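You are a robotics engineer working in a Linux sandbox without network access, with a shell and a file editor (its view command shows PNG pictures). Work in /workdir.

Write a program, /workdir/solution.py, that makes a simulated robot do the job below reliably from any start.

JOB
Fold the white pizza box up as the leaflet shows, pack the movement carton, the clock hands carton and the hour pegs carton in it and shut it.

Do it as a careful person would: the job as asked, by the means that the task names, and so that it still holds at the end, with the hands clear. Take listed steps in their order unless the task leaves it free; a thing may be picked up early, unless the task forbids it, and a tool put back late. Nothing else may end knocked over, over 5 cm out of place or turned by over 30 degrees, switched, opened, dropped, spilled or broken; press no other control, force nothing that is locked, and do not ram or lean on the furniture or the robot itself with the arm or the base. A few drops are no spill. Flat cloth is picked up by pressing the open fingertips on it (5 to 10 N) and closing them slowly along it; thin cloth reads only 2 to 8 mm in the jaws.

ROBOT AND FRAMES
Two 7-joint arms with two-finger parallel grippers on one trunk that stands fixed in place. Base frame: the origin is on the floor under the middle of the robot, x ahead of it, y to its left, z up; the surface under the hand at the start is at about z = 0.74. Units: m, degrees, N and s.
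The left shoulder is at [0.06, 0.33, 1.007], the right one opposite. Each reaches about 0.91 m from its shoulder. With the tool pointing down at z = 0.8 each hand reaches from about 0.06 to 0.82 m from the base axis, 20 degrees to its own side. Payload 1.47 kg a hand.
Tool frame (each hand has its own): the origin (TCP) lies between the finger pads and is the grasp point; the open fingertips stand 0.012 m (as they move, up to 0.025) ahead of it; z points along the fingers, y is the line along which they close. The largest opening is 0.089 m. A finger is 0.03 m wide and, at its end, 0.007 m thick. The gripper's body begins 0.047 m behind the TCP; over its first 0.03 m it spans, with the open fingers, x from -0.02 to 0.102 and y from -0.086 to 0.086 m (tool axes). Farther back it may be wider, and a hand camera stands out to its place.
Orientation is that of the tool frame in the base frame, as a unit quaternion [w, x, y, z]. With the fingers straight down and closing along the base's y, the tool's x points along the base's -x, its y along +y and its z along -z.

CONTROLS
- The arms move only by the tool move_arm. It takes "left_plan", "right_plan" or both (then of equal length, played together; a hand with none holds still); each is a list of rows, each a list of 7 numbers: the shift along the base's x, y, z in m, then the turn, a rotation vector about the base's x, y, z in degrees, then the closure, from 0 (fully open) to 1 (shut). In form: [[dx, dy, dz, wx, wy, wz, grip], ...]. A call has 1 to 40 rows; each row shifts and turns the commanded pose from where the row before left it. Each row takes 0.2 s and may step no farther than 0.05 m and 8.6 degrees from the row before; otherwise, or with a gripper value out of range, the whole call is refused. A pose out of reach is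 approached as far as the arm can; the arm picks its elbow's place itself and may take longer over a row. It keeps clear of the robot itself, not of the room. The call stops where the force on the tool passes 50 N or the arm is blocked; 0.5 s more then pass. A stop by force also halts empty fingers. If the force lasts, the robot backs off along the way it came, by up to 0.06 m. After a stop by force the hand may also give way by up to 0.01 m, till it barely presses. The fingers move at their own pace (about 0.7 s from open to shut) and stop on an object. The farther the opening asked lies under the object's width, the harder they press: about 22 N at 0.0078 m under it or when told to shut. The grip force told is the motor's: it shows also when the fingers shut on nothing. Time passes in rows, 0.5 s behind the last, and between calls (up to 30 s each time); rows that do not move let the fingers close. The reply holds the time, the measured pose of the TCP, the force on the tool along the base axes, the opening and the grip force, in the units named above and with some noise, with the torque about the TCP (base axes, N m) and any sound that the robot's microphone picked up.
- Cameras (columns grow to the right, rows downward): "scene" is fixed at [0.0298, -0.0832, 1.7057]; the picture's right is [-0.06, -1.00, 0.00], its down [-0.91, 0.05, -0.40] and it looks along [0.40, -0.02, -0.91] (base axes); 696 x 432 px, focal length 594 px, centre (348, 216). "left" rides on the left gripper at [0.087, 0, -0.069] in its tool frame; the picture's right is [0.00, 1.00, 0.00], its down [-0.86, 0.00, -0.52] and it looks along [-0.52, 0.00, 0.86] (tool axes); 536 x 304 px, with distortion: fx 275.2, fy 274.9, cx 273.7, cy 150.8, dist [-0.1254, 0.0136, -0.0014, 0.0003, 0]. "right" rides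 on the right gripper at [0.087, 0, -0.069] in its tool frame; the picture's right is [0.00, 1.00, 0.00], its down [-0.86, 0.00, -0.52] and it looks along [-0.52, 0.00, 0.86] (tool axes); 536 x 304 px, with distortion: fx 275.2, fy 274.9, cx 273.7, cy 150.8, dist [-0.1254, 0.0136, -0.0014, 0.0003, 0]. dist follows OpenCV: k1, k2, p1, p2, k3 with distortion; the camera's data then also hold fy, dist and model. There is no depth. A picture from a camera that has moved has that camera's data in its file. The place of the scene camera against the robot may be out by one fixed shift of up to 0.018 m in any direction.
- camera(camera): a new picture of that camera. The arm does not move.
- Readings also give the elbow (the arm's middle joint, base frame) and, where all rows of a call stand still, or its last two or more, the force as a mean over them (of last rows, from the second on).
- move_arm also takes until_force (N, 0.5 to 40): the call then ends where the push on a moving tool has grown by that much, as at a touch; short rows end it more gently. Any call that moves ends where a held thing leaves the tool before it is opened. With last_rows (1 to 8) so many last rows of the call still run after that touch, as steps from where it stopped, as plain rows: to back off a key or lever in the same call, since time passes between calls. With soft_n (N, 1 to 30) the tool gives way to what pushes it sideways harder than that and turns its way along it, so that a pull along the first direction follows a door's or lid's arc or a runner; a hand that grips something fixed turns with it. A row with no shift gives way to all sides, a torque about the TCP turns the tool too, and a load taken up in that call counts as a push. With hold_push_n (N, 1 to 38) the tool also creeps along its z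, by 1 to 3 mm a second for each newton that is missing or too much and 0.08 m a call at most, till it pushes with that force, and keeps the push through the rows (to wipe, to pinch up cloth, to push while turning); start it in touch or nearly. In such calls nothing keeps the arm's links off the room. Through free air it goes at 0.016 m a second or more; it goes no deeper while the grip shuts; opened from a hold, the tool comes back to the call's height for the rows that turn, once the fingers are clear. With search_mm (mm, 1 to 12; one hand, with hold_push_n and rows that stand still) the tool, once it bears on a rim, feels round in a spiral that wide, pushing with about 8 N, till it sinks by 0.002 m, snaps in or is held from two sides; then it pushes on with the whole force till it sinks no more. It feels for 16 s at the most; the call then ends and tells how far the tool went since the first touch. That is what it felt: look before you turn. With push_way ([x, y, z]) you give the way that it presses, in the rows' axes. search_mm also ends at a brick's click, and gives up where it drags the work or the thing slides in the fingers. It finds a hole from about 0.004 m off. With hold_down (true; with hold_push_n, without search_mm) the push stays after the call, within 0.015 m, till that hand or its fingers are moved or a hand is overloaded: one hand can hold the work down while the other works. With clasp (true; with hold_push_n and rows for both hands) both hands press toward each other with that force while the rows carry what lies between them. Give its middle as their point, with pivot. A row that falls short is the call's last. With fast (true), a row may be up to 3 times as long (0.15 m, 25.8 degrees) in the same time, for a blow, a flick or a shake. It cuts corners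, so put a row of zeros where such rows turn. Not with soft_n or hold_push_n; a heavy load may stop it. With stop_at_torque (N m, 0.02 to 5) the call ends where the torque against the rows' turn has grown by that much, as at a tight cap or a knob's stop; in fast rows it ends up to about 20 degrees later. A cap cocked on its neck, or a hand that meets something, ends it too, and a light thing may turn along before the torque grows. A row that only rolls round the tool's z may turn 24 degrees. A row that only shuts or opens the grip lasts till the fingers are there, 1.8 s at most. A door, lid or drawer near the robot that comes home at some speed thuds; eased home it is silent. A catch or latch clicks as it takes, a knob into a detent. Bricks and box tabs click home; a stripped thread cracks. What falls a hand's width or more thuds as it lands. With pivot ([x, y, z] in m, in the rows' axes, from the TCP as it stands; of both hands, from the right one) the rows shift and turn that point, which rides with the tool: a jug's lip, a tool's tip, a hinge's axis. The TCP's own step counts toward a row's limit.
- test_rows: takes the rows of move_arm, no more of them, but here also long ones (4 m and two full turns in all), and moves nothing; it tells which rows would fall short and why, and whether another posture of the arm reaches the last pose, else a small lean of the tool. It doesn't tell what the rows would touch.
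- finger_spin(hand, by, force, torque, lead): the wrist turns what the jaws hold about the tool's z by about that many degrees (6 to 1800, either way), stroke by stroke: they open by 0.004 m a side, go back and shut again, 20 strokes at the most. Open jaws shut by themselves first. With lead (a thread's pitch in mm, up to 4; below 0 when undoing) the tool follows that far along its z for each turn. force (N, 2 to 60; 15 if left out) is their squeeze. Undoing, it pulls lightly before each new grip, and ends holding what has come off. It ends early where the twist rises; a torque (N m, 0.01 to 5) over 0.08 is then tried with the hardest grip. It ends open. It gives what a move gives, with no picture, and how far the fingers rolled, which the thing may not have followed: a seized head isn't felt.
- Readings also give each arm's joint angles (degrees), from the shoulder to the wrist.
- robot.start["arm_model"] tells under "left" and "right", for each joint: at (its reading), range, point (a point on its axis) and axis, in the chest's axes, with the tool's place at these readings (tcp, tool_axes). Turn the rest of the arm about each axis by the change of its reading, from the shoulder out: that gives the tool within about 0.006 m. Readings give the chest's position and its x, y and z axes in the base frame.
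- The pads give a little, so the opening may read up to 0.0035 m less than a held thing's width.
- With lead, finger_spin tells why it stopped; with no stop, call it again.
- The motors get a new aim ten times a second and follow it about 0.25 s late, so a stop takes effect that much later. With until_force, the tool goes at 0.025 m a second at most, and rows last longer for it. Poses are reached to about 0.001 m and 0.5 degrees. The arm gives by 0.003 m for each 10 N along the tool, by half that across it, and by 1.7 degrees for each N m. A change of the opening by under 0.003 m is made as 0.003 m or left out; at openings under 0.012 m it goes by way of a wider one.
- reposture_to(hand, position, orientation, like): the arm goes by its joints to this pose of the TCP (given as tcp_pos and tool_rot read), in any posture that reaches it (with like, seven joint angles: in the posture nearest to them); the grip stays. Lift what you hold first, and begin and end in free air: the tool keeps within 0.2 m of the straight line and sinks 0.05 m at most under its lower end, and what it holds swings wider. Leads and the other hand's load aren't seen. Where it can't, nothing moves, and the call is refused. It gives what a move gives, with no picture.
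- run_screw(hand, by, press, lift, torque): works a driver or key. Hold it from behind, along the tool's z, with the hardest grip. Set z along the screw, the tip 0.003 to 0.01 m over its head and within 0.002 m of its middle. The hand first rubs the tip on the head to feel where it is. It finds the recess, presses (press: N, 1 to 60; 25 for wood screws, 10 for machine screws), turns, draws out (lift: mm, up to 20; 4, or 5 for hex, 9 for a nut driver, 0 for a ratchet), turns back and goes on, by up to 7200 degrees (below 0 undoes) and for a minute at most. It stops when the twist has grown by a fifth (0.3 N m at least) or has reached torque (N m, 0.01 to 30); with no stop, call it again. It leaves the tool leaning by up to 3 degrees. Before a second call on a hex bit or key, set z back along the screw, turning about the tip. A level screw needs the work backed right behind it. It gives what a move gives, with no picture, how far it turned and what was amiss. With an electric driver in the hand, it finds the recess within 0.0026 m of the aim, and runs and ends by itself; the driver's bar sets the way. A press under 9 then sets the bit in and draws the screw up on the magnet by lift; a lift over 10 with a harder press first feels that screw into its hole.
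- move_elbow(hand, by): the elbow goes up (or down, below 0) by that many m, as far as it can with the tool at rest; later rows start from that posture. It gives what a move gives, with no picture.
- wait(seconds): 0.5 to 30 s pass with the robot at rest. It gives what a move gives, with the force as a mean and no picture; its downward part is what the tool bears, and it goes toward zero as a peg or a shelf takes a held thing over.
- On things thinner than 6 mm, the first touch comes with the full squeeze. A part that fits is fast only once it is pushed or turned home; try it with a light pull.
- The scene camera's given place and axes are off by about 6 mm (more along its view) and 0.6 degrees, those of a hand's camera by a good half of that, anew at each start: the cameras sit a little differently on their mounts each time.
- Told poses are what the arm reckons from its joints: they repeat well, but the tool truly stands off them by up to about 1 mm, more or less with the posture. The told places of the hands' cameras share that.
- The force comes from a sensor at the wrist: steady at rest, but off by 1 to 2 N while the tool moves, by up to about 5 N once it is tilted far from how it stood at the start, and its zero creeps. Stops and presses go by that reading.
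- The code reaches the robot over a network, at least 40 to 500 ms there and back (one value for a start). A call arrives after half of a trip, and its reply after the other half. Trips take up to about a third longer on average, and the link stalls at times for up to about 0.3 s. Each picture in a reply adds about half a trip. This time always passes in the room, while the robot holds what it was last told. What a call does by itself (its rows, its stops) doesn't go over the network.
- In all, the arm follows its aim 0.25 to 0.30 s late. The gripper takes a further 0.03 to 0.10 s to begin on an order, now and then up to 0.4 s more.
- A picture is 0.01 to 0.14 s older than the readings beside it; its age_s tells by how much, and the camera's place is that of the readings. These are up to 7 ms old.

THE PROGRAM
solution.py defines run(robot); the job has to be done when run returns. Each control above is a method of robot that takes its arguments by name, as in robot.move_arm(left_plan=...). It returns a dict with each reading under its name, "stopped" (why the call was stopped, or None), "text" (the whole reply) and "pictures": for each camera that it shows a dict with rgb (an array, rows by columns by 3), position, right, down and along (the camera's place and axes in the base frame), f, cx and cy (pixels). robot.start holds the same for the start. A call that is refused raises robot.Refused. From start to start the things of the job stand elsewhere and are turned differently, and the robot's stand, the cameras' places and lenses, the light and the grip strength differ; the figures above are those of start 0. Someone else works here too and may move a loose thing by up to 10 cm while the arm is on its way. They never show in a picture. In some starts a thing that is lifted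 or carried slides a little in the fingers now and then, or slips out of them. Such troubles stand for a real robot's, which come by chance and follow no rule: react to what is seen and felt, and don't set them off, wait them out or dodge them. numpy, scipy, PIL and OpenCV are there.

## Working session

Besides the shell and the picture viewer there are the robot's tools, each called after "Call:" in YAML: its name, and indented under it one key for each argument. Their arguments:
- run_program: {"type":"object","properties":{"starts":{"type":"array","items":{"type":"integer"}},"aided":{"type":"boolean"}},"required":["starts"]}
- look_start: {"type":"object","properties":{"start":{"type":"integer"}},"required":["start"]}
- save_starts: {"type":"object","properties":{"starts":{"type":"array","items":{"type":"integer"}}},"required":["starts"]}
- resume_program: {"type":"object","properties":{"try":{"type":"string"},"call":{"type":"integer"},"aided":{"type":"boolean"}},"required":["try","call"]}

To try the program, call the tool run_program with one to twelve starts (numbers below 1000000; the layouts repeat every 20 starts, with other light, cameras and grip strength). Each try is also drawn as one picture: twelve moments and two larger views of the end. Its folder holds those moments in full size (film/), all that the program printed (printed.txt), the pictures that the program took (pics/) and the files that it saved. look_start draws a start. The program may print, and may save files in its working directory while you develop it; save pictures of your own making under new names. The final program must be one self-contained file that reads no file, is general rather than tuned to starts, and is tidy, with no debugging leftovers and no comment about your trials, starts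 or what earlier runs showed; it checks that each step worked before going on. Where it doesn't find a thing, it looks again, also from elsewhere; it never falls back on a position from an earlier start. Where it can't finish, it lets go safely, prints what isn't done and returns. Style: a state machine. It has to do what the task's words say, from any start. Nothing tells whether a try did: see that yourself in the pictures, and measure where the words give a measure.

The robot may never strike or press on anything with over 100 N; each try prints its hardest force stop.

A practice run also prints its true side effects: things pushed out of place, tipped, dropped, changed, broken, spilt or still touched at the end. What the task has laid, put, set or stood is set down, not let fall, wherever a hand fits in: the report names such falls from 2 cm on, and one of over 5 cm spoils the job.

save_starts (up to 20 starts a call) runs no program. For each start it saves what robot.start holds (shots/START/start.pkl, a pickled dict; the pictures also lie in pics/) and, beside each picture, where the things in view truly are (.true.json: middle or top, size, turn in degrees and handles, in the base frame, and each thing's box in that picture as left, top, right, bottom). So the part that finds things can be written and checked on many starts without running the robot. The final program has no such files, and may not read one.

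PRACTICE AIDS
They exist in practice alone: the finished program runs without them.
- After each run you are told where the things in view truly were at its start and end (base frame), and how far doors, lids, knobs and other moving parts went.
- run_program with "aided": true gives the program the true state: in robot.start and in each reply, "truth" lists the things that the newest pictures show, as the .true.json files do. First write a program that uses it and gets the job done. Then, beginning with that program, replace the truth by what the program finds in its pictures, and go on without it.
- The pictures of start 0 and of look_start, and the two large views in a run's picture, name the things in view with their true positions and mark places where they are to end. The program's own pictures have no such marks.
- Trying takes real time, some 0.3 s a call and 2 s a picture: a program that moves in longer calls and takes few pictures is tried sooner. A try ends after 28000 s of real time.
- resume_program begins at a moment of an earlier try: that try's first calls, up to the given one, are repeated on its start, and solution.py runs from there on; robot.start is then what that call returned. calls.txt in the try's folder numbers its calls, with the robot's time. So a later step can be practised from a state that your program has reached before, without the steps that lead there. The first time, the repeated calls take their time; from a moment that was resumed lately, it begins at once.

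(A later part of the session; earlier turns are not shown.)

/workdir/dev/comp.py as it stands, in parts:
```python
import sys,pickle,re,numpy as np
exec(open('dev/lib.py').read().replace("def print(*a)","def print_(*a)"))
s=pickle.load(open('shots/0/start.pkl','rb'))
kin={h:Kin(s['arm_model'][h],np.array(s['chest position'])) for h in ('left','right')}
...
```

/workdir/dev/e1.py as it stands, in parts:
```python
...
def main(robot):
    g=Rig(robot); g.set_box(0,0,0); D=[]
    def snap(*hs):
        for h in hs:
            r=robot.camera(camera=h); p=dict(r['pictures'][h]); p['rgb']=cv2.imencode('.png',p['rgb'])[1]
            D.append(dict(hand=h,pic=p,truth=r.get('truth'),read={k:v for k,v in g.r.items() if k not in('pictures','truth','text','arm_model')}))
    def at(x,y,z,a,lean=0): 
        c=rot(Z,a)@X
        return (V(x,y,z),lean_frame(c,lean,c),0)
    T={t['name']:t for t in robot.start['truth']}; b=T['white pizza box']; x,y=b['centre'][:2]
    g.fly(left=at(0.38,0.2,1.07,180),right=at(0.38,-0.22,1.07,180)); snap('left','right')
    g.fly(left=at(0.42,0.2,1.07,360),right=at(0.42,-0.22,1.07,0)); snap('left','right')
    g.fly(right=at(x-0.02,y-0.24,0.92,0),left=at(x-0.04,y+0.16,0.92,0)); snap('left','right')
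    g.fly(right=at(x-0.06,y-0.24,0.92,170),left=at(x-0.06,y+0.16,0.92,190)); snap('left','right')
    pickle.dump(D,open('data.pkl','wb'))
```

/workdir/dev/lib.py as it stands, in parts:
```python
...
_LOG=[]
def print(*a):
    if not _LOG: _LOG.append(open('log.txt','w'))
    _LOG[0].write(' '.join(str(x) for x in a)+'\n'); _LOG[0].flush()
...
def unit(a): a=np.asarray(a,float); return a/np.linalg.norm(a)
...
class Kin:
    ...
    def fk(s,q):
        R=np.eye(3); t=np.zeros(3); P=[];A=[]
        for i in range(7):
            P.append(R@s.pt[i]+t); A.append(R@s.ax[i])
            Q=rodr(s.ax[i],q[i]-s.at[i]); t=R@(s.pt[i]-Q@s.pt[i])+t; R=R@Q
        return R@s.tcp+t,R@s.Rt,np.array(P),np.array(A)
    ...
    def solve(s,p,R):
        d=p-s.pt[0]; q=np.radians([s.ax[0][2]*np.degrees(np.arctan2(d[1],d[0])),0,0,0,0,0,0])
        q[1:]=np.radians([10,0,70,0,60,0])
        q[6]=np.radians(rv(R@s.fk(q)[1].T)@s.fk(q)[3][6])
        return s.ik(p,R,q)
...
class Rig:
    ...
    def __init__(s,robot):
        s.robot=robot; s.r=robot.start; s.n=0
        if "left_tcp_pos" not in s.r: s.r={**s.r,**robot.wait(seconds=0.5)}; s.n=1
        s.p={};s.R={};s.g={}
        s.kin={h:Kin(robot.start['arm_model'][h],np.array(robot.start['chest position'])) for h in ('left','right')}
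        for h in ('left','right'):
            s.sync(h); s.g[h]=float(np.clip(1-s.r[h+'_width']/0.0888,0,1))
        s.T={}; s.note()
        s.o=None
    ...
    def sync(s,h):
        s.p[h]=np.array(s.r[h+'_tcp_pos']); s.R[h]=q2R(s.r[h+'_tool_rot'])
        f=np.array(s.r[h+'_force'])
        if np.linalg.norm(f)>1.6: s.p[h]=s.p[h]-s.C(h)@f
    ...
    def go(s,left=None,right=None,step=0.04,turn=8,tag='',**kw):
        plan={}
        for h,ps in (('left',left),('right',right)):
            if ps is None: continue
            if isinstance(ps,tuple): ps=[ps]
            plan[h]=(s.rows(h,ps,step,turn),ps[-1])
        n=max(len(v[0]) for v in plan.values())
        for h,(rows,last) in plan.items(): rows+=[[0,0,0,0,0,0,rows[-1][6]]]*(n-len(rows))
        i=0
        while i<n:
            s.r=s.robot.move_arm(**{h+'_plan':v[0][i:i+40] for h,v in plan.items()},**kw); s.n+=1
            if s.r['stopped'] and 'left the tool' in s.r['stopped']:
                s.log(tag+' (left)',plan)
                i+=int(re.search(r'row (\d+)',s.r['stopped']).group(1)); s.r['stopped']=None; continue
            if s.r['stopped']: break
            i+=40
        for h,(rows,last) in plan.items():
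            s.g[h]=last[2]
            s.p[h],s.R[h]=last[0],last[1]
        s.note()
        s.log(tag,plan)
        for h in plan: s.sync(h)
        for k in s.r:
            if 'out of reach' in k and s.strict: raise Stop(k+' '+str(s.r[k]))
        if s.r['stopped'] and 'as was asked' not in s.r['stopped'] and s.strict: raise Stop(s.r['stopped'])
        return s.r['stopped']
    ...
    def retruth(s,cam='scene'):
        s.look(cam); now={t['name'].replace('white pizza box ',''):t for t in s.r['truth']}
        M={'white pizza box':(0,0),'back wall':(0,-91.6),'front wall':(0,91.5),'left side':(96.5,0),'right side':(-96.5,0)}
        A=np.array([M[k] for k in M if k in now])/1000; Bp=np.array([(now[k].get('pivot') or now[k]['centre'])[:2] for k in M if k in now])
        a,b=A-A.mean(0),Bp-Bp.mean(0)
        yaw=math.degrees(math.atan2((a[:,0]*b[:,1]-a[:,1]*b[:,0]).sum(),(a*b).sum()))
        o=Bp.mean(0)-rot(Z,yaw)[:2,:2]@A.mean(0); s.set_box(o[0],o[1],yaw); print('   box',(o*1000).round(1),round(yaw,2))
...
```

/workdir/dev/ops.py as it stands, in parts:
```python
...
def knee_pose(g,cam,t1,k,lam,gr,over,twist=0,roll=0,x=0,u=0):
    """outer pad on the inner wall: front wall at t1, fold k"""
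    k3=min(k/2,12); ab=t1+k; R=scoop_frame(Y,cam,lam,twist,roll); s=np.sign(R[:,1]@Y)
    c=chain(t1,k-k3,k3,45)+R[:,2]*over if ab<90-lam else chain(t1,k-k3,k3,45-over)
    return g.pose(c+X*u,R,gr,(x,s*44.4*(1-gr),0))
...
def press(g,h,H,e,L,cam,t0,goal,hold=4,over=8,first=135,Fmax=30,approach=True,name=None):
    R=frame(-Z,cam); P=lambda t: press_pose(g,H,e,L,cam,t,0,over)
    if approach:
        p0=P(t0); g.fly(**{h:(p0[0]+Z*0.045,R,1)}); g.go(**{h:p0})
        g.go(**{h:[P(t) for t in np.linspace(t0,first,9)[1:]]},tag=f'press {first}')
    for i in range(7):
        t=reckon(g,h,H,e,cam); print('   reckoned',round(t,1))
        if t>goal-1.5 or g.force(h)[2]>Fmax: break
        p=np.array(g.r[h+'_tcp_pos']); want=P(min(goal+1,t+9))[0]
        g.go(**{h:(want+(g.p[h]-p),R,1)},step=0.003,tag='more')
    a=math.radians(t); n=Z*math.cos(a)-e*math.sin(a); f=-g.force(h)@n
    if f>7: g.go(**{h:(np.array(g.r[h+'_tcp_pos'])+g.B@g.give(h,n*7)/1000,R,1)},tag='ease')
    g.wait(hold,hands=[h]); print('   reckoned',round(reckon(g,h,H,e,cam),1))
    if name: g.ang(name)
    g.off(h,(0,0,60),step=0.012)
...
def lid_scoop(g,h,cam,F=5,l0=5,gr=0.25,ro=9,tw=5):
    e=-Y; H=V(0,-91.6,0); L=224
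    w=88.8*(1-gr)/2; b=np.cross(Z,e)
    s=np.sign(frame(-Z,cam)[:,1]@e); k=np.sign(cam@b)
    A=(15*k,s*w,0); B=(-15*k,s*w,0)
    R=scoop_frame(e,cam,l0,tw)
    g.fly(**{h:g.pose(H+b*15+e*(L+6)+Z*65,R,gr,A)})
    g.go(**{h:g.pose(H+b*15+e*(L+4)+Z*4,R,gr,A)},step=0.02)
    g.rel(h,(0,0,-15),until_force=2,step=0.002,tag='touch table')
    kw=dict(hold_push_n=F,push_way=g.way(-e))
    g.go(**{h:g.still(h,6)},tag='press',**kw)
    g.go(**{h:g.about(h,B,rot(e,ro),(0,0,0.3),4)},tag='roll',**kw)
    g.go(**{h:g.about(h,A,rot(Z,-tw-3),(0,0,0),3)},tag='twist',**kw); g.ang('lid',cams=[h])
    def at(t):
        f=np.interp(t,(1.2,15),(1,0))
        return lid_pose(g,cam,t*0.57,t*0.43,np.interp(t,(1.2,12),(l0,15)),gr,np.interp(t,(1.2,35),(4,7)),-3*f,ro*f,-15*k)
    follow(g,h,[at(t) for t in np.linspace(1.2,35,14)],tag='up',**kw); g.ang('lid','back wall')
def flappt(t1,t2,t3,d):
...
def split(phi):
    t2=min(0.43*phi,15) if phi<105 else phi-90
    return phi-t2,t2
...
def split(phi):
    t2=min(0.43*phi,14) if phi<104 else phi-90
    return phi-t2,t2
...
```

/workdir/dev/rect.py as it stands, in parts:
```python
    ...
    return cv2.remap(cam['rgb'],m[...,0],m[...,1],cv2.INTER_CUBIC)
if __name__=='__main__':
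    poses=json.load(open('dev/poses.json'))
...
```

View /workdir/v/a.png

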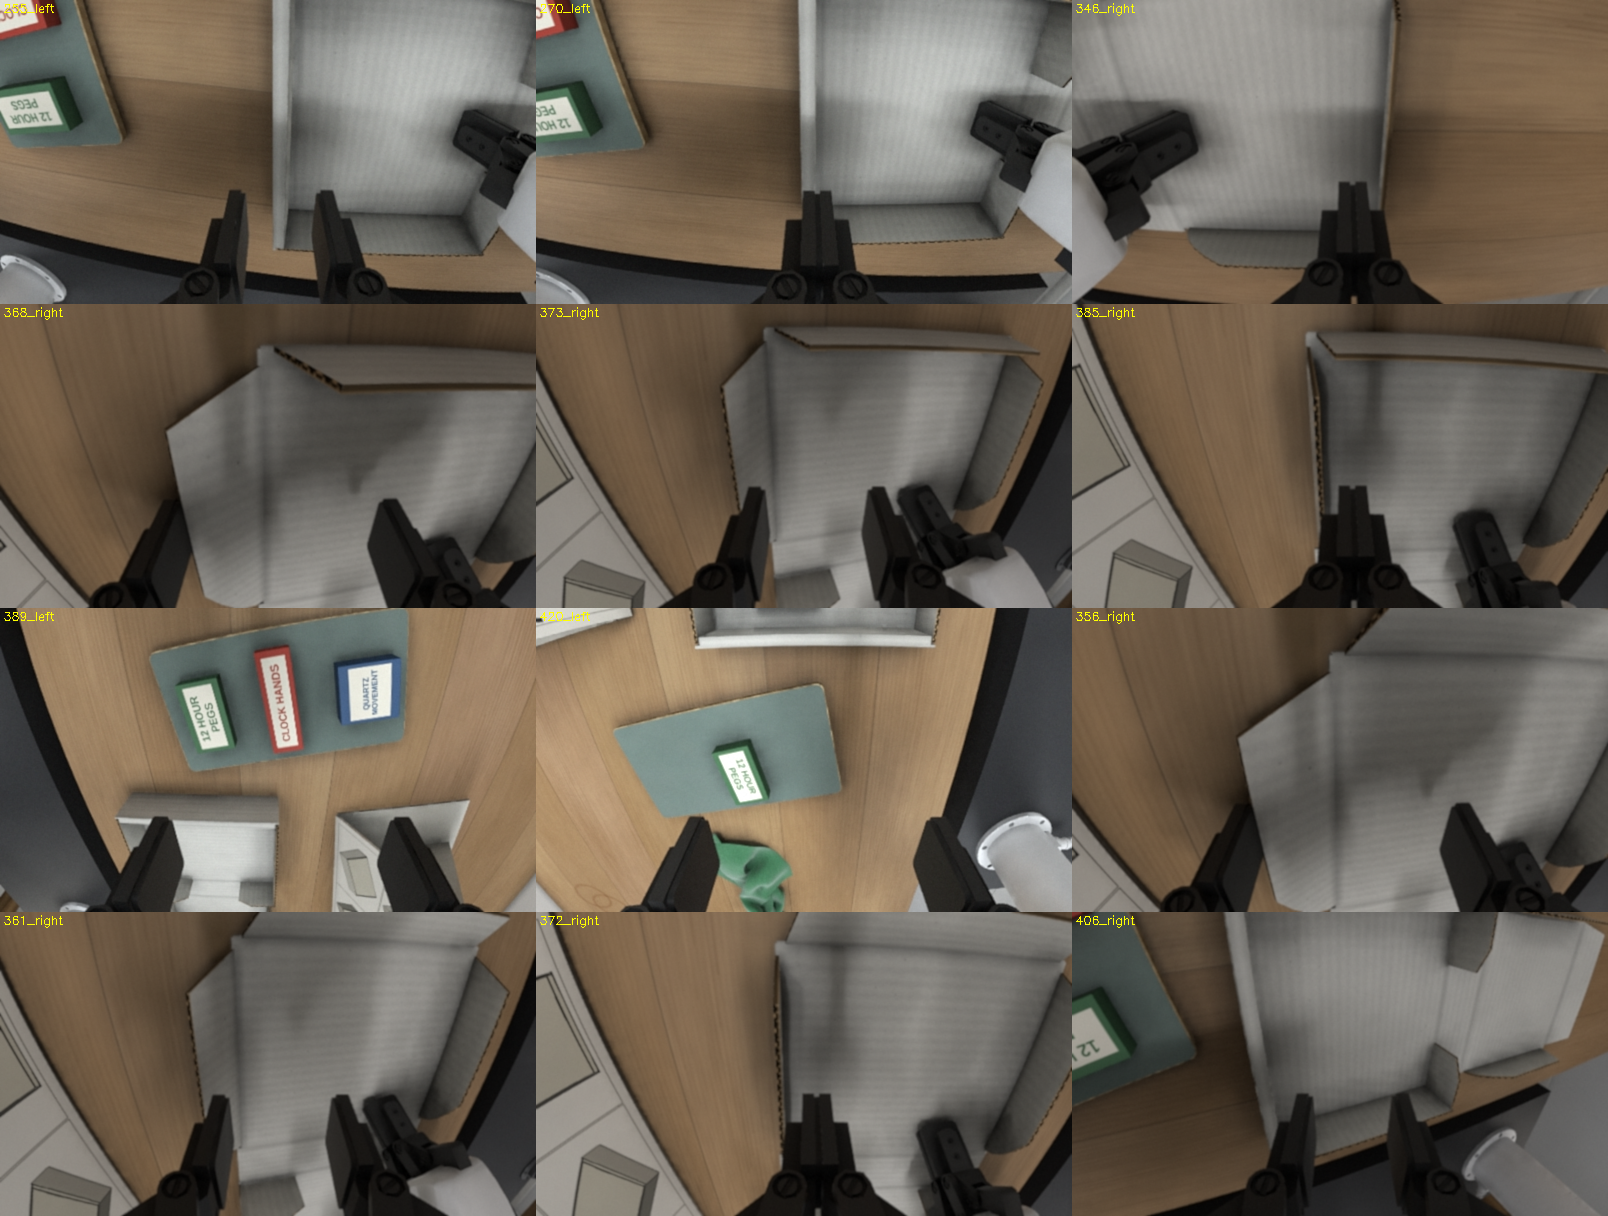

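View /workdir/v/b.png

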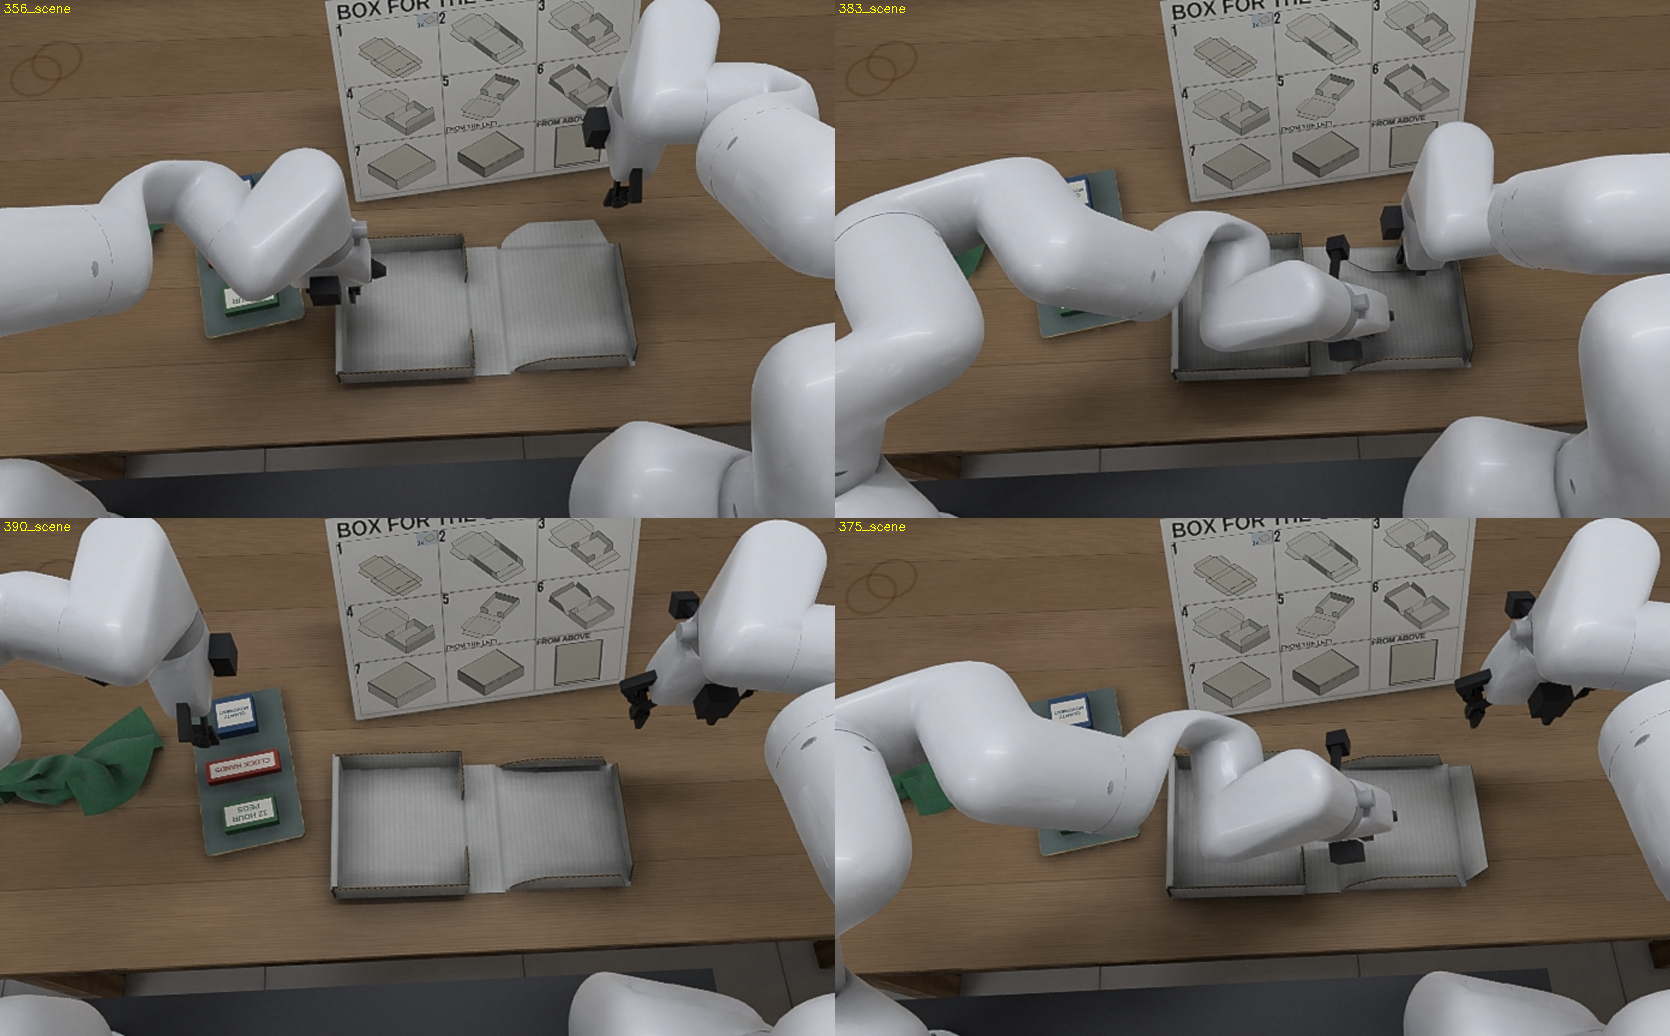

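```bash
cd /workdir; mkdir -p src; cat > /tmp/arm1.py <<'E'
import sys,glob,pickle,ast
exec(open('dev/lib.py').read().replace('def print','def _p'))
s=pickle.load(open('shots/0/start.pkl','rb'))
K={h:Kin(s['arm_model'][h],np.array(s['chest position'])) for h in('left','right')}
k=K['left']; p,R,P,A=k.fk(k.at)
print('upper',np.linalg.norm(P[3]-P[1]),'fore',np.linalg.norm(P[4]-P[3]),(P[4]-P[3])@A[4],(P[3]-P[1])@A[2], 'wrist',(p-P[5])@R[:,2], np.linalg.norm(np.cross(p-P[5],R[:,2])))
rows=set()
for f in glob.glob('runs/*/joints.txt')+glob.glob('runs/*/*/joints.txt'):
    for l in open(f):
        t=ast.literal_eval(l); rows.add(('left',tuple(t[1]),t[0],f[5:8])); rows.add(('right',tuple(t[2]),t[0],f[5:8]))
        if t[3] or (t[4] and 'asked' not in t[4] and 'left the' not in t[4]): print(f[5:8],t[0],t[1],t[2],str(t[3])[:200],str(t[4])[:100])
seen=set();out=[]
for h,q,tag,f in sorted(rows,key=lambda r:r[3]):
    key=(h,tuple(np.round(np.array(q)/6)))
    if key in seen: continue
    seen.add(key)
    p,R,P,A=K[h].fk(np.radians(q)); z=R[:,2]; a=p-0.247*z; sh=P[0]
    d=a-sh; nrm=unit(np.cross(Z,d)); a6=unit(nrm-z*(nrm@z)); n=np.cross(a6,z); W=a+0.076*n
    q2,e=K[h].solve(p,R); P2=K[h].fk(q2)[2]
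    out.append((np.linalg.norm(W-P[5])*1000,np.linalg.norm(P2[5]-P[5])*1000,np.linalg.norm(P2[3]-P[3])*1000,h,np.round(q).astype(int),np.round(np.degrees(q2)).astype(int),tag,f,np.round(p*1000)))
e=np.array([o[:3] for o in out]); print(len(e),np.percentile(e,[50,75,90,97,100],axis=0))
for o in sorted(out,key=lambda o:-o[0])[:60:3]: print(np.round(o[:3]),*o[3:])
E
python3 /tmp/arm1.py
```

```text
upper 0.29765572394966644 fore 0.35107295538107175 -0.34241072079674706 -0.29298550579170896 wrist 0.24686465943408534 0.0760852148744617
026  [40.5, 19.4, 21.1, 119.8, -13.2, 32.3, 48.9] [6.5, 14.3, 21.3, 118.5, -4.5, 63.3, 116.3] [] stopped in row 16 (right hand): the force on the tool passed its limit at 59 N (the readings are fro
058  [-109.6, -58.2, 130.5, 20.6, 36.9, 114.5, 51.0] [-40.8, -18.2, 5.9, 137.3, 2.1, 60.9, 54.9] ['row 4 (row 4: the arm is stretched; short by 0.009 m and 1.0 degrees)'] None
035 knee 145 [-76.8, -39.9, 123.9, 106.6, 35.8, 59.4, 45.6] [14.0, 4.9, -0.7, 150.8, 42.4, 30.7, -38.9] [] stopped in row 4 (left hand): the force on the tool passed its limit at 55 N (the readings are from 
037 ear [44.4, 30.4, 16.9, 117.6, -56.2, 24.6, -3.5] [-34.8, 83.7, 89.0, 123.2, -85.4, 85.6, 172.9] ['row 9 (row 9: the arm would meet the other arm; short by 0.011 m and 0.0 degrees)'] None
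060  [-10.0, 16.3, 52.0, 144.9, -0.4, 12.9, 128.8] [-18.2, 4.3, -14.6, 141.4, 34.7, 65.8, -0.1] [] stopped in row 12 (left hand): the force on the tool passed its limit at 68 N (the readings are from
055  [-118.1, 51.4, 132.3, 134.4, -35.0, 86.3, 28.8] [54.8, 61.9, 19.8, 47.8, -32.6, 113.0, 69.4] ['row 1 (row 1: the arm would meet the other arm; short by 0.02 m and 0.0 degrees)'] None
032 knee 120 [-76.5, -36.2, 124.8, 110.5, 37.5, 53.2, 43.6] [14.0, 4.9, -0.8, 150.8, 42.3, 30.7, -38.8] [] stopped in row 4 (left hand): the force on the tool passed its limit at 56 N (the readings are from 
054 down [-116.0, 30.0, 143.4, 139.9, -19.0, 65.9, 127.8] [24.0, 22.3, 33.6, 106.1, -24.4, 77.0, 68.7] ['row 1 (row 1: the arm would meet the other arm; short by 0.013 m and 6.0 degrees)'] None
545 [[ 21.5  16.   53.9]
 [ 30.3  31.5 103.2]
 [ 43.3  45.4 134.3]
 [ 60.7  59.3 188.2]
 [114.  114.9 351.9]]
[114. 115.  39.] left [  49   32    1  116 -106   -4    8] [ 61  29  -1 133   1 -13 -90] roll 025 [ 347. -151.  764.]
[91. 91. 36.] left [ 51  30  -1 121 -82  -4 -15] [ 62  28  -2 132   0 -10 -88] touch 025 [ 347. -152.  767.]
[84. 83. 42.] left [ 47  28   4 123 -76  -3 -22] [ 61  26  -2 133   0  -9 -88]  025 [ 346. -152.  777.]
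[79. 13. 73.] left [-75 -20 129 135  79  23   1] [ 57  13   0 137  62  10  11] roll 175 034 [357. -69. 811.]
[69.  2. 16.] left [-104   -5  141  144   68   29  -23] [ 38   4   0 145  65  27 -21] touch 053 [378.  34. 815.]
[ 62.  31. 101.] left [-71 -25 125 132  66  28  16] [ 54  14   0 136  31  14  39] roll 198 034 [359. -72. 804.]
[57. 11. 38.] left [ 44  30  17 118 -56  25  -4] [ 60  29   0 119 -42  19 -12]  026 [ 344. -158.  766.]
[55. 49. 55.] left [ 28  20  26 129 -53   6 -46] [ 59  17  -1 133  -6   0 -84]  025 [ 346. -151.  836.]
[ 54.  54. 271.] left [-77 -69  92 107  70  82 101] [ 39  20   0 113   0  48 143]  027 [473.  -2. 844.]
[53. 13. 42.] left [ 43  31  18 117 -53  27  -7] [ 61  29   0 119 -38  21 -16] touch 026 [ 345. -158.  767.]
[51. 13. 43.] left [ 42  29  20 117 -51  28  -8] [ 61  27   0 119 -36  22 -18]  026 [ 345. -158.  779.]
[49.  4. 17.] left [-100    5  137  147   49   27   -7] [ 37  -3   0 146  54  30 -10]  053 [378.  34. 858.]
[ 49.  39. 104.] left [-69 -23 121 142  51  27  31] [ 48  10   0 146  10  17  61]  029 [341.  18. 768.]
[ 47.  47. 182.] left [-67 -48 117 114  55  54 116] [ 57  25   0 118   0  36 151] wait 039 [ 344. -101.  773.]
[ 46.  46. 224.] left [-118   51  132  134  -35   86   29] [ -5 -30   0 137   0  73  -6] lid down 055 [ 385.  357. 1013.]
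[45. 65. 77.] left [ 39  40  22 110 -47   8  98] [ 62  36   3 113  17   3  47]  052 [ 339. -237.  767.]
[ 45.  27. 106.] left [-81 -27 126 132  49  46  24] [ 45  15   0 135  20  34  44] twist 028 [342.  12. 765.]
[ 44.  44. 177.] left [-42 -38  99 128  47  56 123] [ 62   7   0 131   0  42 156]  039 [275. -66. 839.]
[43. 55. 79.] left [ 38  40  23 109 -46  12  97] [ 63  36   1 113  11   6  54] touch 052 [ 339. -237.  769.]
[43. 54. 78.] left [ 39  40  23 110 -45  12  96] [ 63  36   1 113  10   7  54] touch 054 [ 339. -236.  769.]
```

```bash
cd /workdir; cat > src/a_geometry.py <<'E'
"""Fold the pizza box as its leaflet shows, pack the three cartons in it and shut it.

Lengths are in mm, angles in degrees, forces in N. World axes are the robot's base axes with
z = 0 on the table. Box axes start under the middle of the box's base: x points to the far
side, y to the front wall. A place is (x, y, yaw) on the table.
"""
import itertools
import math
import re
from collections import namedtuple

import cv2
import numpy as np
from scipy.optimize import least_squares
from scipy.spatial.transform import Rotation

X, Y, Z = np.eye(3)
TABLE = np.array([0.0, 0.0, 740.0])
FULL_OPENING = 88.8


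class Trouble(Exception):
    """A step did not go as meant; the hands back off and look again."""


class GiveUp(Exception):
    """The job cannot be finished."""


# ---------------------------------------------------------------- geometry

def vec(*values):
    return np.array(values, float)


def unit(a):
    return a / (np.linalg.norm(a, axis=-1, keepdims=True) + 1e-12)


def dot(a, b):
    return np.sum(a * b, axis=-1)


def cos(angle):
    return math.cos(math.radians(angle))


def sin(angle):
    return math.sin(math.radians(angle))


def wrap(angle, period=360):
    return (angle + period / 2) % period - period / 2


def heading(angle):
    return vec(cos(angle), sin(angle), 0)


def ramp(x, xs, ys):
    return float(np.interp(x, xs, ys))


def turn(axis, angle):
    """Rotation matrix about a unit axis."""
    k = np.array([[0, -axis[2], axis[1]], [axis[2], 0, -axis[0]], [-axis[1], axis[0], 0]])
    return np.eye(3) + sin(angle) * k + (1 - cos(angle)) * k @ k


def turn_by(rotation_vector):
    return turn(unit(rotation_vector), np.linalg.norm(rotation_vector))


def turn_of(matrix):
    return Rotation.from_matrix(matrix).as_rotvec(degrees=True)


def to_world(place, points):
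    return points @ turn(Z, place[2]).T + vec(place[0], place[1], 0)


def to_local(place, points):
    return (points - vec(place[0], place[1], 0)) @ turn(Z, place[2])


def finger_reach(opening):
    """How far the fingertips stand ahead of the TCP: the fingers swing on 55 mm links."""
    return np.sqrt(55 ** 2 - (opening / 2 - 9) ** 2) - 29.9


def tool_axes(camera, toward=X, lean=0):
    """Fingers down with the camera on the given side, then the wrist leant toward a side."""
    upright = np.column_stack([camera, np.cross(-Z, camera), -Z])
    return turn(np.cross(Z, toward), lean) @ upright


class Pose(namedtuple("Pose", "tcp axes opening")):
    """Where a hand is aimed, and how wide its fingers are asked to be."""

    @classmethod
    def of_tip(cls, at, axes, opening, point=(0, 0, 0)):
        """The pose that puts a point of the fingertips' plane (tool axes) at a spot."""
        return cls(vec(*at) - axes @ (vec(*point) + Z * finger_reach(opening)), axes, opening)

    def tip(self, point=(0, 0, 0)):
        return self.tcp + self.axes @ (vec(*point) + Z * finger_reach(self.opening))

    def shifted(self, by):
        return self._replace(tcp=self.tcp + by)

    def opened(self, opening):
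        return self._replace(opening=opening)

    def turned(self, rotation, point):
        return Pose.of_tip(self.tip(point), rotation @ self.axes, self.opening, point)

    def in_world(self, place):
        return Pose(to_world(place, self.tcp), turn(Z, place[2]) @ self.axes, self.opening)

    def in_local(self, place):
        return Pose(to_local(place, self.tcp), turn(Z, -place[2]) @ self.axes, self.opening)


E
cat > src/b_box.py <<'E'
# ---------------------------------------------------------------- the box's shape

HALF_CARD = 1.5
Panel = namedtuple("Panel", "parent hinge out outline cuts")


def make_panels():
    """Panels of the flat blank, parents first. An outline is convex; its first edge is the
    hinge, and cuts lists the edges that are cut rather than creased."""
    panels = {}

    def add(name, parent, out, outline, cuts):
        points = np.array([(x, y, HALF_CARD) for x, y in outline])
        panels[name] = Panel(parent, (points[0] + points[1]) / 2, out, points, cuts)

    def strip(y0, half0, y1, half1):
        return [(-half0, y0), (half0, y0), (half1, y1), (-half1, y1)]

    add("base", None, Y, strip(-91.6, 96.5, 91.5, 96.5), ())
    add("front wall", "base", Y, strip(91.5, 96.5, 140.5, 96.5), (1, 3))
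    add("wall top", "front wall", Y, strip(140.5, 94, 147.6, 94), ())
    add("inner wall", "wall top", Y, strip(147.6, 93, 192.6, 93), (1, 2, 3))
    add("back wall", "base", -Y, strip(-91.6, 96.5, -140.7, 96.5), (1, 3))
    add("lid", "back wall", -Y, strip(-140.7, 92, -314, 92), ())
    add("flap", "lid", -Y, strip(-314, 86, -354, 75), (1, 2, 3))
    for side, s in (("far", 1), ("near", -1)):
        def mirrored(*outline):
            return [(s * x, y) for x, y in outline]
        add(f"{side} side", "base", s * X,
            mirrored((96.5, -88.3), (96.5, 88), (145.6, 88), (145.6, -88.3)), (2,))
        add(f"{side} front ear", f"{side} side", Y,
            mirrored((99, 88), (143.5, 88), (143.5, 136), (133, 146.6), (99, 146.6)), (1, 2, 3, 4))
        add(f"{side} back ear", f"{side} side", -Y,
            mirrored((99, -88.3), (143.5, -88.3), (143.5, -133), (133, -143.4), (99, -143.4)),
            (1, 2, 3, 4))
        add(f"{side} wing", "lid", s * X,
            mirrored((92, -148.5), (92, -307), (131, -292), (131, -193), (115, -160)), (1, 2, 3, 4))
    return panels


PANELS = make_panels()
NAMES = list(PANELS)


def outline_tables():
    """Each panel's edges as half planes, and evenly spread sample points along them."""
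    most = max(len(panel.outline) for panel in PANELS.values())
    normals, limits = np.zeros((len(NAMES), most, 3)), np.full((len(NAMES), most), 1e6)
    samples = []
    for i, panel in enumerate(PANELS.values()):
        for k, (a, b) in enumerate(zip(panel.outline, np.roll(panel.outline, -1, 0))):
            out = unit(np.cross(b - a, Z))
            out *= np.sign(out @ (a - panel.outline.mean(0)))
            normals[i, k], limits[i, k] = out, out @ a
            count = int(np.linalg.norm(b - a) / 6)
            samples += [(i, a + (b - a) * j / count, out, k in panel.cuts) for j in range(1, count)]
    return normals, limits, *map(np.array, zip(*samples))


EDGE_NORMALS, EDGE_LIMITS, SAMPLE_PANEL, SAMPLE_POINT, SAMPLE_OUT, SAMPLE_CUT = outline_tables()


class Box:
    """The box as it is believed to be: its place and the angle of each crease."""

    def __init__(self, place, angles=None):
        self.place = vec(*place)
        self.angles = dict.fromkeys(NAMES[1:], 0.0) | (angles or {})

    def but(self, angles=(), place=None):
        return Box(self.place if place is None else place, self.angles | dict(angles))

    def frames(self):
        """Per panel, the turn and shift that take flat blank coordinates to the world."""
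        frames = {"base": (turn(Z, self.place[2]), vec(*self.place[:2], 0))}
        for name, angle in self.angles.items():
            panel = PANELS[name]
            axes, origin = frames[panel.parent]
            fold = turn(np.cross(panel.out, Z), angle)
            frames[name] = (axes @ fold, origin + axes @ (panel.hinge - fold @ panel.hinge))
        return tuple(map(np.array, zip(*frames.values())))

    def points(self, panels=SAMPLE_PANEL, flat=SAMPLE_POINT):
        axes, origins = self.frames()
        return np.einsum("nij,nj->ni", axes[panels], flat) + origins[panels]

    def outlines(self):
        return [panel.outline @ axes.T + origin
                for panel, axes, origin in zip(PANELS.values(), *self.frames())]

    def hits(self, eye, targets, grow=0.0):
        """For each ray and panel, how far beyond its target the ray meets the panel (or inf)."""
        axes, origins = self.frames()
        start = np.einsum("pji,pj->pi", axes, eye - origins)[:, None]
        ways = unit(targets - eye) @ axes
        far = (HALF_CARD - start[..., 2]) / (ways[..., 2] + 1e-9)
        spots = start + far[..., None] * ways
        inside = (spots @ EDGE_NORMALS.transpose(0, 2, 1) < EDGE_LIMITS[:, None] + grow).all(-1)
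        return np.where(inside & (far > 0), far - np.linalg.norm(targets - eye, axis=1), np.inf).T

    def distance(self, points):
        """Roughly how far each point is from the nearest panel that stands up."""
        axes, origins = self.frames()
        standing = [outline[:, 2].max() > 12 for outline in self.outlines()]
        flat = (points.reshape(1, -1, 3) - origins[:, None]) @ axes
        beside = (flat @ EDGE_NORMALS.transpose(0, 2, 1) - EDGE_LIMITS[:, None]).max(-1).clip(0)
        gaps = np.hypot(beside, flat[..., 2] - HALF_CARD)[standing]
        return gaps.min(0, initial=1e3).reshape(points.shape[:-1])


E
cat > src/c_arm.py <<'E'
# ---------------------------------------------------------------- the arms' shape and reach

UPPER_ARM, FOREARM, FOREARM_BEND = 297.7, 351.1, 12.75
WRIST_BACK, WRIST_ASIDE = 247, 76
HAND_BALLS = np.array([(0, 28, -92, 38), (0, -28, -92, 38), (0, 0, -135, 44), (0, 0, -185, 44),
                       (0, 0, -235, 48), (90, 0, -80, 30), (55, 0, -120, 24)], float)
FINGER_BALLS = np.array([(4, -10, 14), (6, -32, 17), (20, -55, 19), (18, -78, 20)], float)
RADII = np.concatenate([FINGER_BALLS[:, 2], FINGER_BALLS[:, 2], HAND_BALLS[:, 3],
                        [54, 46, 46, 48, 52, 56, 62]])
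FINGERS, CAMERA_BALL, HAND = 8, 13, 15


def arm_posture(shoulder, tcp, axes):
    """Wrist and elbow of an arm with its elbow up, the roll of its last joint, and the mm by
    which the arm is from being stretched, folded up or bent too far at the wrist."""
    along = axes[..., 2]
    back = tcp - WRIST_BACK * along
    across = unit(np.cross(Z, back - shoulder))
    aside = unit(np.cross(across, along))
    wrist = back + WRIST_ASIDE * aside
    span = np.linalg.norm(wrist - shoulder, axis=-1)
    way = unit(wrist - shoulder)
    ahead = np.clip((span ** 2 + UPPER_ARM ** 2 - FOREARM ** 2) / (2 * span), -UPPER_ARM, UPPER_ARM)
    up = unit(Z - way * way[..., 2:])
    elbow = shoulder + way * ahead[..., None] + up * np.sqrt(UPPER_ARM ** 2 - ahead ** 2)[..., None]
    forearm = unit(wrist - elbow)
    bend = np.degrees(np.arctan2(-dot(forearm, aside), dot(forearm, along))) + FOREARM_BEND
    roll = np.degrees(np.arctan2(-dot(aside, axes[..., 1]), -dot(aside, axes[..., 0])))
    slack = np.minimum.reduce([UPPER_ARM + FOREARM - 8 - span, span - 160, 2 * (145 - abs(roll)),
                               2 * (bend + 25), np.linalg.norm((wrist - shoulder)[..., :2], axis=-1) - 140])
    return wrist, elbow, roll, slack


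def arm_balls(tcp, axes, opening, wrist, elbow):
    """Centres of the balls (see RADII) that stand for fingers, hand, camera and forearm."""
    opening = np.asarray(opening, float)[..., None]
    aside, ahead = opening / 2 + FINGER_BALLS[:, 0], finger_reach(opening) + FINGER_BALLS[:, 1]
    fingers = [np.stack([0 * aside, s * aside, ahead], -1) for s in (1, -1)]
    hand = np.broadcast_to(HAND_BALLS[:, :3], opening.shape[:-1] + (len(HAND_BALLS), 3))
    local = np.concatenate([*fingers, hand], -2)
    shares = np.linspace(0, 1, len(RADII) - HAND)[:, None]
    forearm = wrist[..., None, :] * (1 - shares) + elbow[..., None, :] * shares
    return np.concatenate([tcp[..., None, :] + local @ np.swapaxes(axes, -1, -2), forearm], -2)


def arm_gap(balls, others):
    """Least gap between two arms, for every pairing of their postures."""
    a, b = balls.reshape(-1, 3), others.reshape(-1, 3)
    squares = dot(a, a)[:, None] + dot(b, b) - 2 * a @ b.T
    gaps = np.sqrt(squares.clip(0)).reshape(-1, len(RADII), len(b) // len(RADII), len(RADII))
    return (gaps - RADII[:, None, None] - RADII).min((1, 3))


E
cat > src/d_vision.py <<'E'
# ---------------------------------------------------------------- pictures

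class View:
    """One picture of a hand camera. Its mount is the camera's error against the hand (a shift
    and a turn in camera axes), which all pictures of that camera share."""

    def __init__(self, picture, mount, balls):
        self.rgb = picture["rgb"].astype(np.float32)
        self.mount = mount
        self.position = vec(*picture["position"]) * 1000 - TABLE
        self.axes = np.array([picture[key] for key in ("right", "down", "along")])
        self.focal = vec(picture["f"], picture.get("fy", picture["f"]))
        self.centre = vec(picture["cx"], picture["cy"])
        self.dist = vec(*picture.get("dist", [0] * 5))
        self.clear = self.clear_of(balls)
        self.red, blue = self.rgb[..., 0].copy(), self.rgb[..., 2]
        lit = (self.red > 50) & (self.clear > 0)
        wood = np.clip(np.percentile((blue / (self.red + 1))[lit], 20), 0.35, 0.65) if lit.any() else 0.5
        self.pale = blue - np.float32(wood) * self.red

    def clear_of(self, balls):
        """1 where the robot does not stand in the picture."""
        height, width = self.rgb.shape[:2]
        pixels = np.mgrid[1.5:width:4, 1.5:height:4].T
        rays = unit(self.rays(pixels.reshape(-1, 2)))
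        offsets, radii = balls[:, :3] - self.position, balls[:, 3]
        ahead = rays @ offsets.T
        outside = np.linalg.norm(offsets, axis=1) > radii + 5
        hidden = ((dot(offsets, offsets) - ahead ** 2 < radii ** 2) & (ahead > 0) & outside).any(1)
        small = cv2.erode((~hidden).reshape(pixels.shape[:2]).astype(np.float32), np.ones((3, 3)))
        clear = cv2.resize(small, (width, height), interpolation=cv2.INTER_NEAREST)
        clear[:4] = clear[-4:] = clear[:, :4] = clear[:, -4:] = 0
        return clear

    @property
    def eye(self):
        return self.position + self.mount[:3] @ self.axes

    def rays(self, pixels):
        flat = cv2.undistortPoints(((pixels - self.centre) / self.focal)[:, None], np.eye(3), self.dist)
        return np.column_stack([flat[:, 0], np.ones(len(pixels))]) @ turn_by(self.mount[3:]) @ self.axes

    def project(self, points):
        """Pixels of world points; those far outside the view come out far outside the picture."""
        seen = (points - self.eye) @ (turn_by(self.mount[3:]) @ self.axes).T
        depth = np.maximum(seen[..., 2], 1e-3)
        x, y = np.clip(seen[..., 0] / depth, -1.8, 1.8), np.clip(seen[..., 1] / depth, -1.8, 1.8)
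        k1, k2, p1, p2, k3 = self.dist
        r2 = x * x + y * y
        gain = np.where(r2 < 3, 1 + k1 * r2 + k2 * r2 ** 2 + k3 * r2 ** 3, 2)
        return self.centre + self.focal * np.stack(
            [x * gain + 2 * p1 * x * y + p2 * (r2 + 2 * x * x),
             y * gain + p1 * (r2 + 2 * y * y) + 2 * p2 * x * y], -1)


def sample(image, pixels):
    """Values of an image at a table of pixels; 0 outside."""
    if not pixels.size:
        return np.zeros(pixels.shape[:-1] + image.shape[2:])
    return cv2.remap(image, pixels.astype(np.float32), None, cv2.INTER_LINEAR)


# ---------------------------------------------------------------- fitting the box to pictures

Edges = namedtuple("Edges", "panels flat pixels normals")


def expected_edges(view, box):
    """Points of the box's outline where this view should show white card next to brown: cut
    edges, and creases against the table. Normals point from the white to the brown."""
    axes = box.frames()[0][SAMPLE_PANEL]
    face, out = axes[:, :, 2], np.einsum("nij,nj->ni", axes, SAMPLE_OUT)
    sight = box.points() - view.eye
    pixel = np.linalg.norm(sight, axis=1) / view.focal[0]
    sight = unit(sight)
    across = unit(np.cross(sight, np.cross(face, out)))
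    cut_shows = SAMPLE_CUT & (dot(out, sight) < 0) & (abs(dot(face, across)) * 2 * HALF_CARD > 1.5 * pixel)
    toward_eye = -np.sign(dot(face, sight))
    rows = np.concatenate([np.arange(len(face)), np.flatnonzero(cut_shows)])
    sides = np.concatenate([toward_eye, -toward_eye[cut_shows]])
    panels, cut_shows, across, pixel = SAMPLE_PANEL[rows], cut_shows[rows], across[rows], pixel[rows, None]
    flat = SAMPLE_POINT[rows] + Z * HALF_CARD * sides[:, None]
    points = box.points(panels, flat)
    brown = across * np.sign(np.where(cut_shows, -sides * dot(face[rows], across),
                                      dot(out[rows], across)))[:, None]
    pixels = view.project(points)
    keep = sample(view.clear, pixels[None])[0] > 0.99
    panels, flat, points, pixels, brown, pixel, cut_shows = (
        a[keep] for a in (panels, flat, points, pixels, brown, pixel, cut_shows))
    blocked = box.hits(view.eye, points, grow=2)
    blocked[np.arange(len(panels)), panels] = np.inf
    keep = ((blocked.min(1) > -1) & np.isfinite(box.hits(view.eye, points - brown * 4 * pixel).min(1))
            & (cut_shows | np.isinf(box.hits(view.eye, points + brown * 4 * pixel).min(1))))
    tangents = view.project(points + np.cross(brown, unit(points - view.eye))) - pixels
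    normals = unit(tangents[:, ::-1] * (1, -1))
    normals *= np.sign(dot(normals, view.project(points + brown) - pixels))[:, None]
    return Edges(panels[keep], flat[keep], pixels[keep], normals[keep])


def match_edges(view, edges, reach):
    """How many pixels along its normal each expected edge is seen, and whether it is seen."""
    steps = np.arange(-reach - 3, reach + 3.25, 0.5)
    lines = edges.pixels[:, None] + steps[:, None] * edges.normals[:, None]
    aside = (edges.normals[:, ::-1] * (1.5, -1.5))[:, None]
    pale = sum(sample(view.pale, lines + k * aside) for k in (-1, 0, 1)) / 3
    white = sum(pale[:, k:len(steps) - 10 + k] for k in range(4)) / 4
    brown = sum(pale[:, 10 - k:len(steps) - k] for k in range(4)) / 4
    steps, rows = steps[5:-5], np.arange(len(lines))
    drop = (white - brown) * (sample(view.clear, lines[:, 5:-5]) > 0.99)
    best = (drop * np.exp(-0.5 * (steps / (reach + 1)) ** 2))[:, 1:-1].argmax(1) + 1
    before, peak, after = (drop[rows, best + k] for k in (-1, 0, 1))
    finer = np.clip((after - before) / np.maximum(2 * (2 * peak - before - after), 1e-3), -1, 1)
    red = sample(view.red, lines)[rows, best]
    seen = (peak > 3 + 0.08 * red) & (peak > 0.35 * white[rows, best]) & (peak >= 0.97 * np.maximum(before, after))
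    return steps[best] + 0.5 * finer, seen


def edge_tally(views, box, reach=1.5):
    """Per panel, how many edge points the views should show and how many they do."""
    expected, found = np.zeros((2, len(NAMES)))
    for view in views:
        edges = expected_edges(view, box)
        np.add.at(expected, edges.panels, 1)
        np.add.at(found, edges.panels, match_edges(view, edges, reach)[1])
    return expected, found


def fit_box(views, box, doubts, reaches=(12, 7, 4, 2.5, 2.5), mounts=()):
    """The box that fits the views best, and how unsure its place and angles remain. doubts says
    by how many degrees creases may differ from the belief; given mounts are fitted too."""
    names = list(doubts)
    known = 3 + len(names)
    prior = np.concatenate([box.place, [box.angles[name] for name in names], np.zeros(6 * len(mounts))])
    sigma = np.concatenate([[30, 30, 10], list(doubts.values()), [4, 4, 4, 0.4, 0.4, 0.4] * len(mounts)])
    values = np.concatenate([prior[:known], *mounts])

    def guess(values):
        for mount, part in zip(mounts, values[known:].reshape(-1, 6)):
            mount[:] = part
        return box.but(zip(names, values[3:known]), values[:3])

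    def misses(values):
        trial = guess(values)
        return np.concatenate([dot(view.project(trial.points(edges.panels, edges.flat)) - edges.pixels,
                                   edges.normals) - offsets for view, edges, offsets in matches])

    for reach in reaches:
        matches = []
        for view in views:
            edges = expected_edges(view, guess(values))
            offsets, seen = match_edges(view, edges, reach)
            matches.append((view, Edges(*(a[seen] for a in edges)), offsets[seen]))
        miss = misses(values)
        slopes = np.column_stack([(misses(values + 0.01 * e) - miss) / 0.01 for e in np.eye(len(values))])
        step = np.zeros(len(values))
        for scale in (reach, reach / 2, reach / 4, reach / 4):
            weights = 0.2 / (1 + ((miss + slopes @ step) / max(scale, 0.7)) ** 2) ** 2
            stiffness = (slopes.T * weights) @ slopes + np.diag(sigma ** -2.0)
            step = np.linalg.solve(stiffness, (prior - values) / sigma ** 2 - (slopes.T * weights) @ miss)
        values = values + step
    spread = np.sqrt(np.diag(np.linalg.inv(stiffness)))
    return guess(values), dict(zip(["x", "y", "yaw", *names], spread))


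def scan_crease(views, box, name, low, high):
    """The angle of one crease that explains the views best."""
    def score(angle):
        expected, found = edge_tally(views, box.but({name: angle}), 2.5)
        return found.sum() - 0.4 * expected.sum()
    return float(max(np.arange(low, high + 1, 3), key=score))


E
cat > dev/v1.py <<'E'
import sys,pickle,json,time
for m in 'a_geometry b_box c_arm d_vision'.split(): exec(open(f'/workdir/src/{m}.py').read())
np.set_printoptions(precision=2,suppress=True,linewidth=200)
SH={'left':vec(60,330,267),'right':vec(60,-330,267)}
def balls_of(read):
    out=[]
    for h in SH:
        q=read[h+'_tool_rot']; R=Rotation.from_quat([*q[1:],q[0]]).as_matrix(); p=vec(*read[h+'_tcp_pos'])*1000-TABLE
        w,e,_,_=arm_posture(SH[h],p,R)
        out.append(np.column_stack([arm_balls(p,R,read[h+'_width']*1000,w,vec(*read[h+'_elbow'])*1000-TABLE),RADII]))
    return np.vstack(out)
def load(n):
    D=pickle.load(open(f'/workdir/runs/064_start{n}/data.pkl','rb')); M={h:np.zeros(6) for h in SH}; vs=[];T={}
    for d in D:
        pic=dict(d['pic']); pic['rgb']=cv2.imdecode(np.frombuffer(pic['rgb'],np.uint8),1)
        v=View(pic,M[d['hand']],balls_of(d['read'])); v.hand=d['hand']; vs.append(v)
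        for t in d['truth']: T[t['name'].replace('white pizza box ','')]=t
    return vs,M,T
def true_place(T):
    M={'white pizza box':(0,0),'back wall':(0,-91.6),'front wall':(0,91.5),'left side':(96.5,0),'right side':(-96.5,0)}
    A=np.array([M[k] for k in M if k in T]); B=np.array([(T[k].get('pivot') or T[k]['centre'])[:2] for k in M if k in T])*1000
    a,b=A-A.mean(0),B-B.mean(0); yaw=math.degrees(math.atan2((a[:,0]*b[:,1]-a[:,1]*b[:,0]).sum(),(a*b).sum()))
    return vec(*(B.mean(0)-turn(Z,yaw)[:2,:2]@A.mean(0)),yaw)
def draw(view,box,sc=2):
    im=cv2.resize((view.rgb*(0.55+0.45*view.clear[...,None]))[...,::-1].clip(0,255).astype(np.uint8),None,fx=sc,fy=sc,interpolation=cv2.INTER_CUBIC)
    e=expected_edges(view,box); o,s=match_edges(view,e,1.5)
    for p,k in zip(e.pixels,s): cv2.circle(im,tuple(np.round(((p+.5)*sc-.5)*4).astype(int)),5,(0,255,0) if k else (0,0,255),-1,cv2.LINE_AA,2)
    return im
def sheet(ims,cols,f):
    H=max(a.shape[0] for a in ims); W=max(a.shape[1] for a in ims); S=np.zeros(((len(ims)+cols-1)//cols*H,cols*W,3),np.uint8)
    for i,a in enumerate(ims): S[i//cols*H:i//cols*H+a.shape[0],i%cols*W:i%cols*W+a.shape[1]]=a
    cv2.imwrite(f,S)
if __name__=='__main__':
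    acc=[]
    for n in (1,2,5,9,14,19):
        t=time.time(); vs,M,T=load(n); tp=true_place(T)
        b,sp=fit_box(vs,Box(tp+vec(5,-5,1)),{},mounts=list(M.values()))
        ex,fo=edge_tally(vs,b)
        print(n,b.place-tp,M['left'],M['right'],int(fo.sum()),int(ex.sum()),round(time.time()-t,2))
        if n==2: sheet([draw(v,b,1.5) for v in vs],2,'/workdir/v/a.png')
        g=np.mgrid[210:-370:-1/3,0:160:1/3]
        for s in (1,-1):
          for v in vs[4:]:
            P=to_world(b.place,np.stack([s*g[1],g[0],0*g[0]+3],-1)); px=v.project(P); ok=sample(v.clear,px)>0.99
            w=ok/np.linalg.norm(P-v.eye,axis=-1)**4*1e9; pl=sample(v.pale,px); 
            acc.append((pl/np.percentile(v.pale,90)*w,w))
    im=sum(a for a,w in acc)/(sum(w for a,w in acc)+1e-9)
    np.save('/tmp/ortho.npy',im)
E
python3 dev/v1.py
```

```text
1 [-0.31 -1.24 -0.17] [-1.62  1.9   2.52  0.28 -0.07  0.09] [ 0.86  0.62  5.31  0.25 -0.33 -0.08] 795 971 1.03
2 [ 0.15  1.19 -0.23] [-0.46 -0.08 -2.57  0.03 -0.07  0.01] [ 2.16  2.6   4.19 -0.26  0.03 -0.01] 771 924 0.71
5 [ 0.94 -1.67 -0.09] [-5.41 -3.   -3.85 -0.17  0.05  0.13] [ 1.96 -1.9   4.49  0.05 -0.06 -0.25] 750 950 0.78
9 [0.81 1.52 0.36] [-0.41 -0.72 -6.78 -0.13 -0.    0.51] [ 2.78  0.6   5.67 -0.12 -0.13  0.05] 722 916 0.73
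14 [-0.01 -0.05 -0.25] [ 1.61 -1.2  -2.32  0.01 -0.28 -0.28] [-0.52 -2.78  4.01 -0.11 -0.09  0.41] 729 891 0.89
19 [-0.34  1.46 -0.22] [ 2.44 -2.15  3.68  0.2  -0.13 -0.31] [ 0.75 -0.05  3.68  0.09 -0.03 -0.15] 709 872 0.87
```

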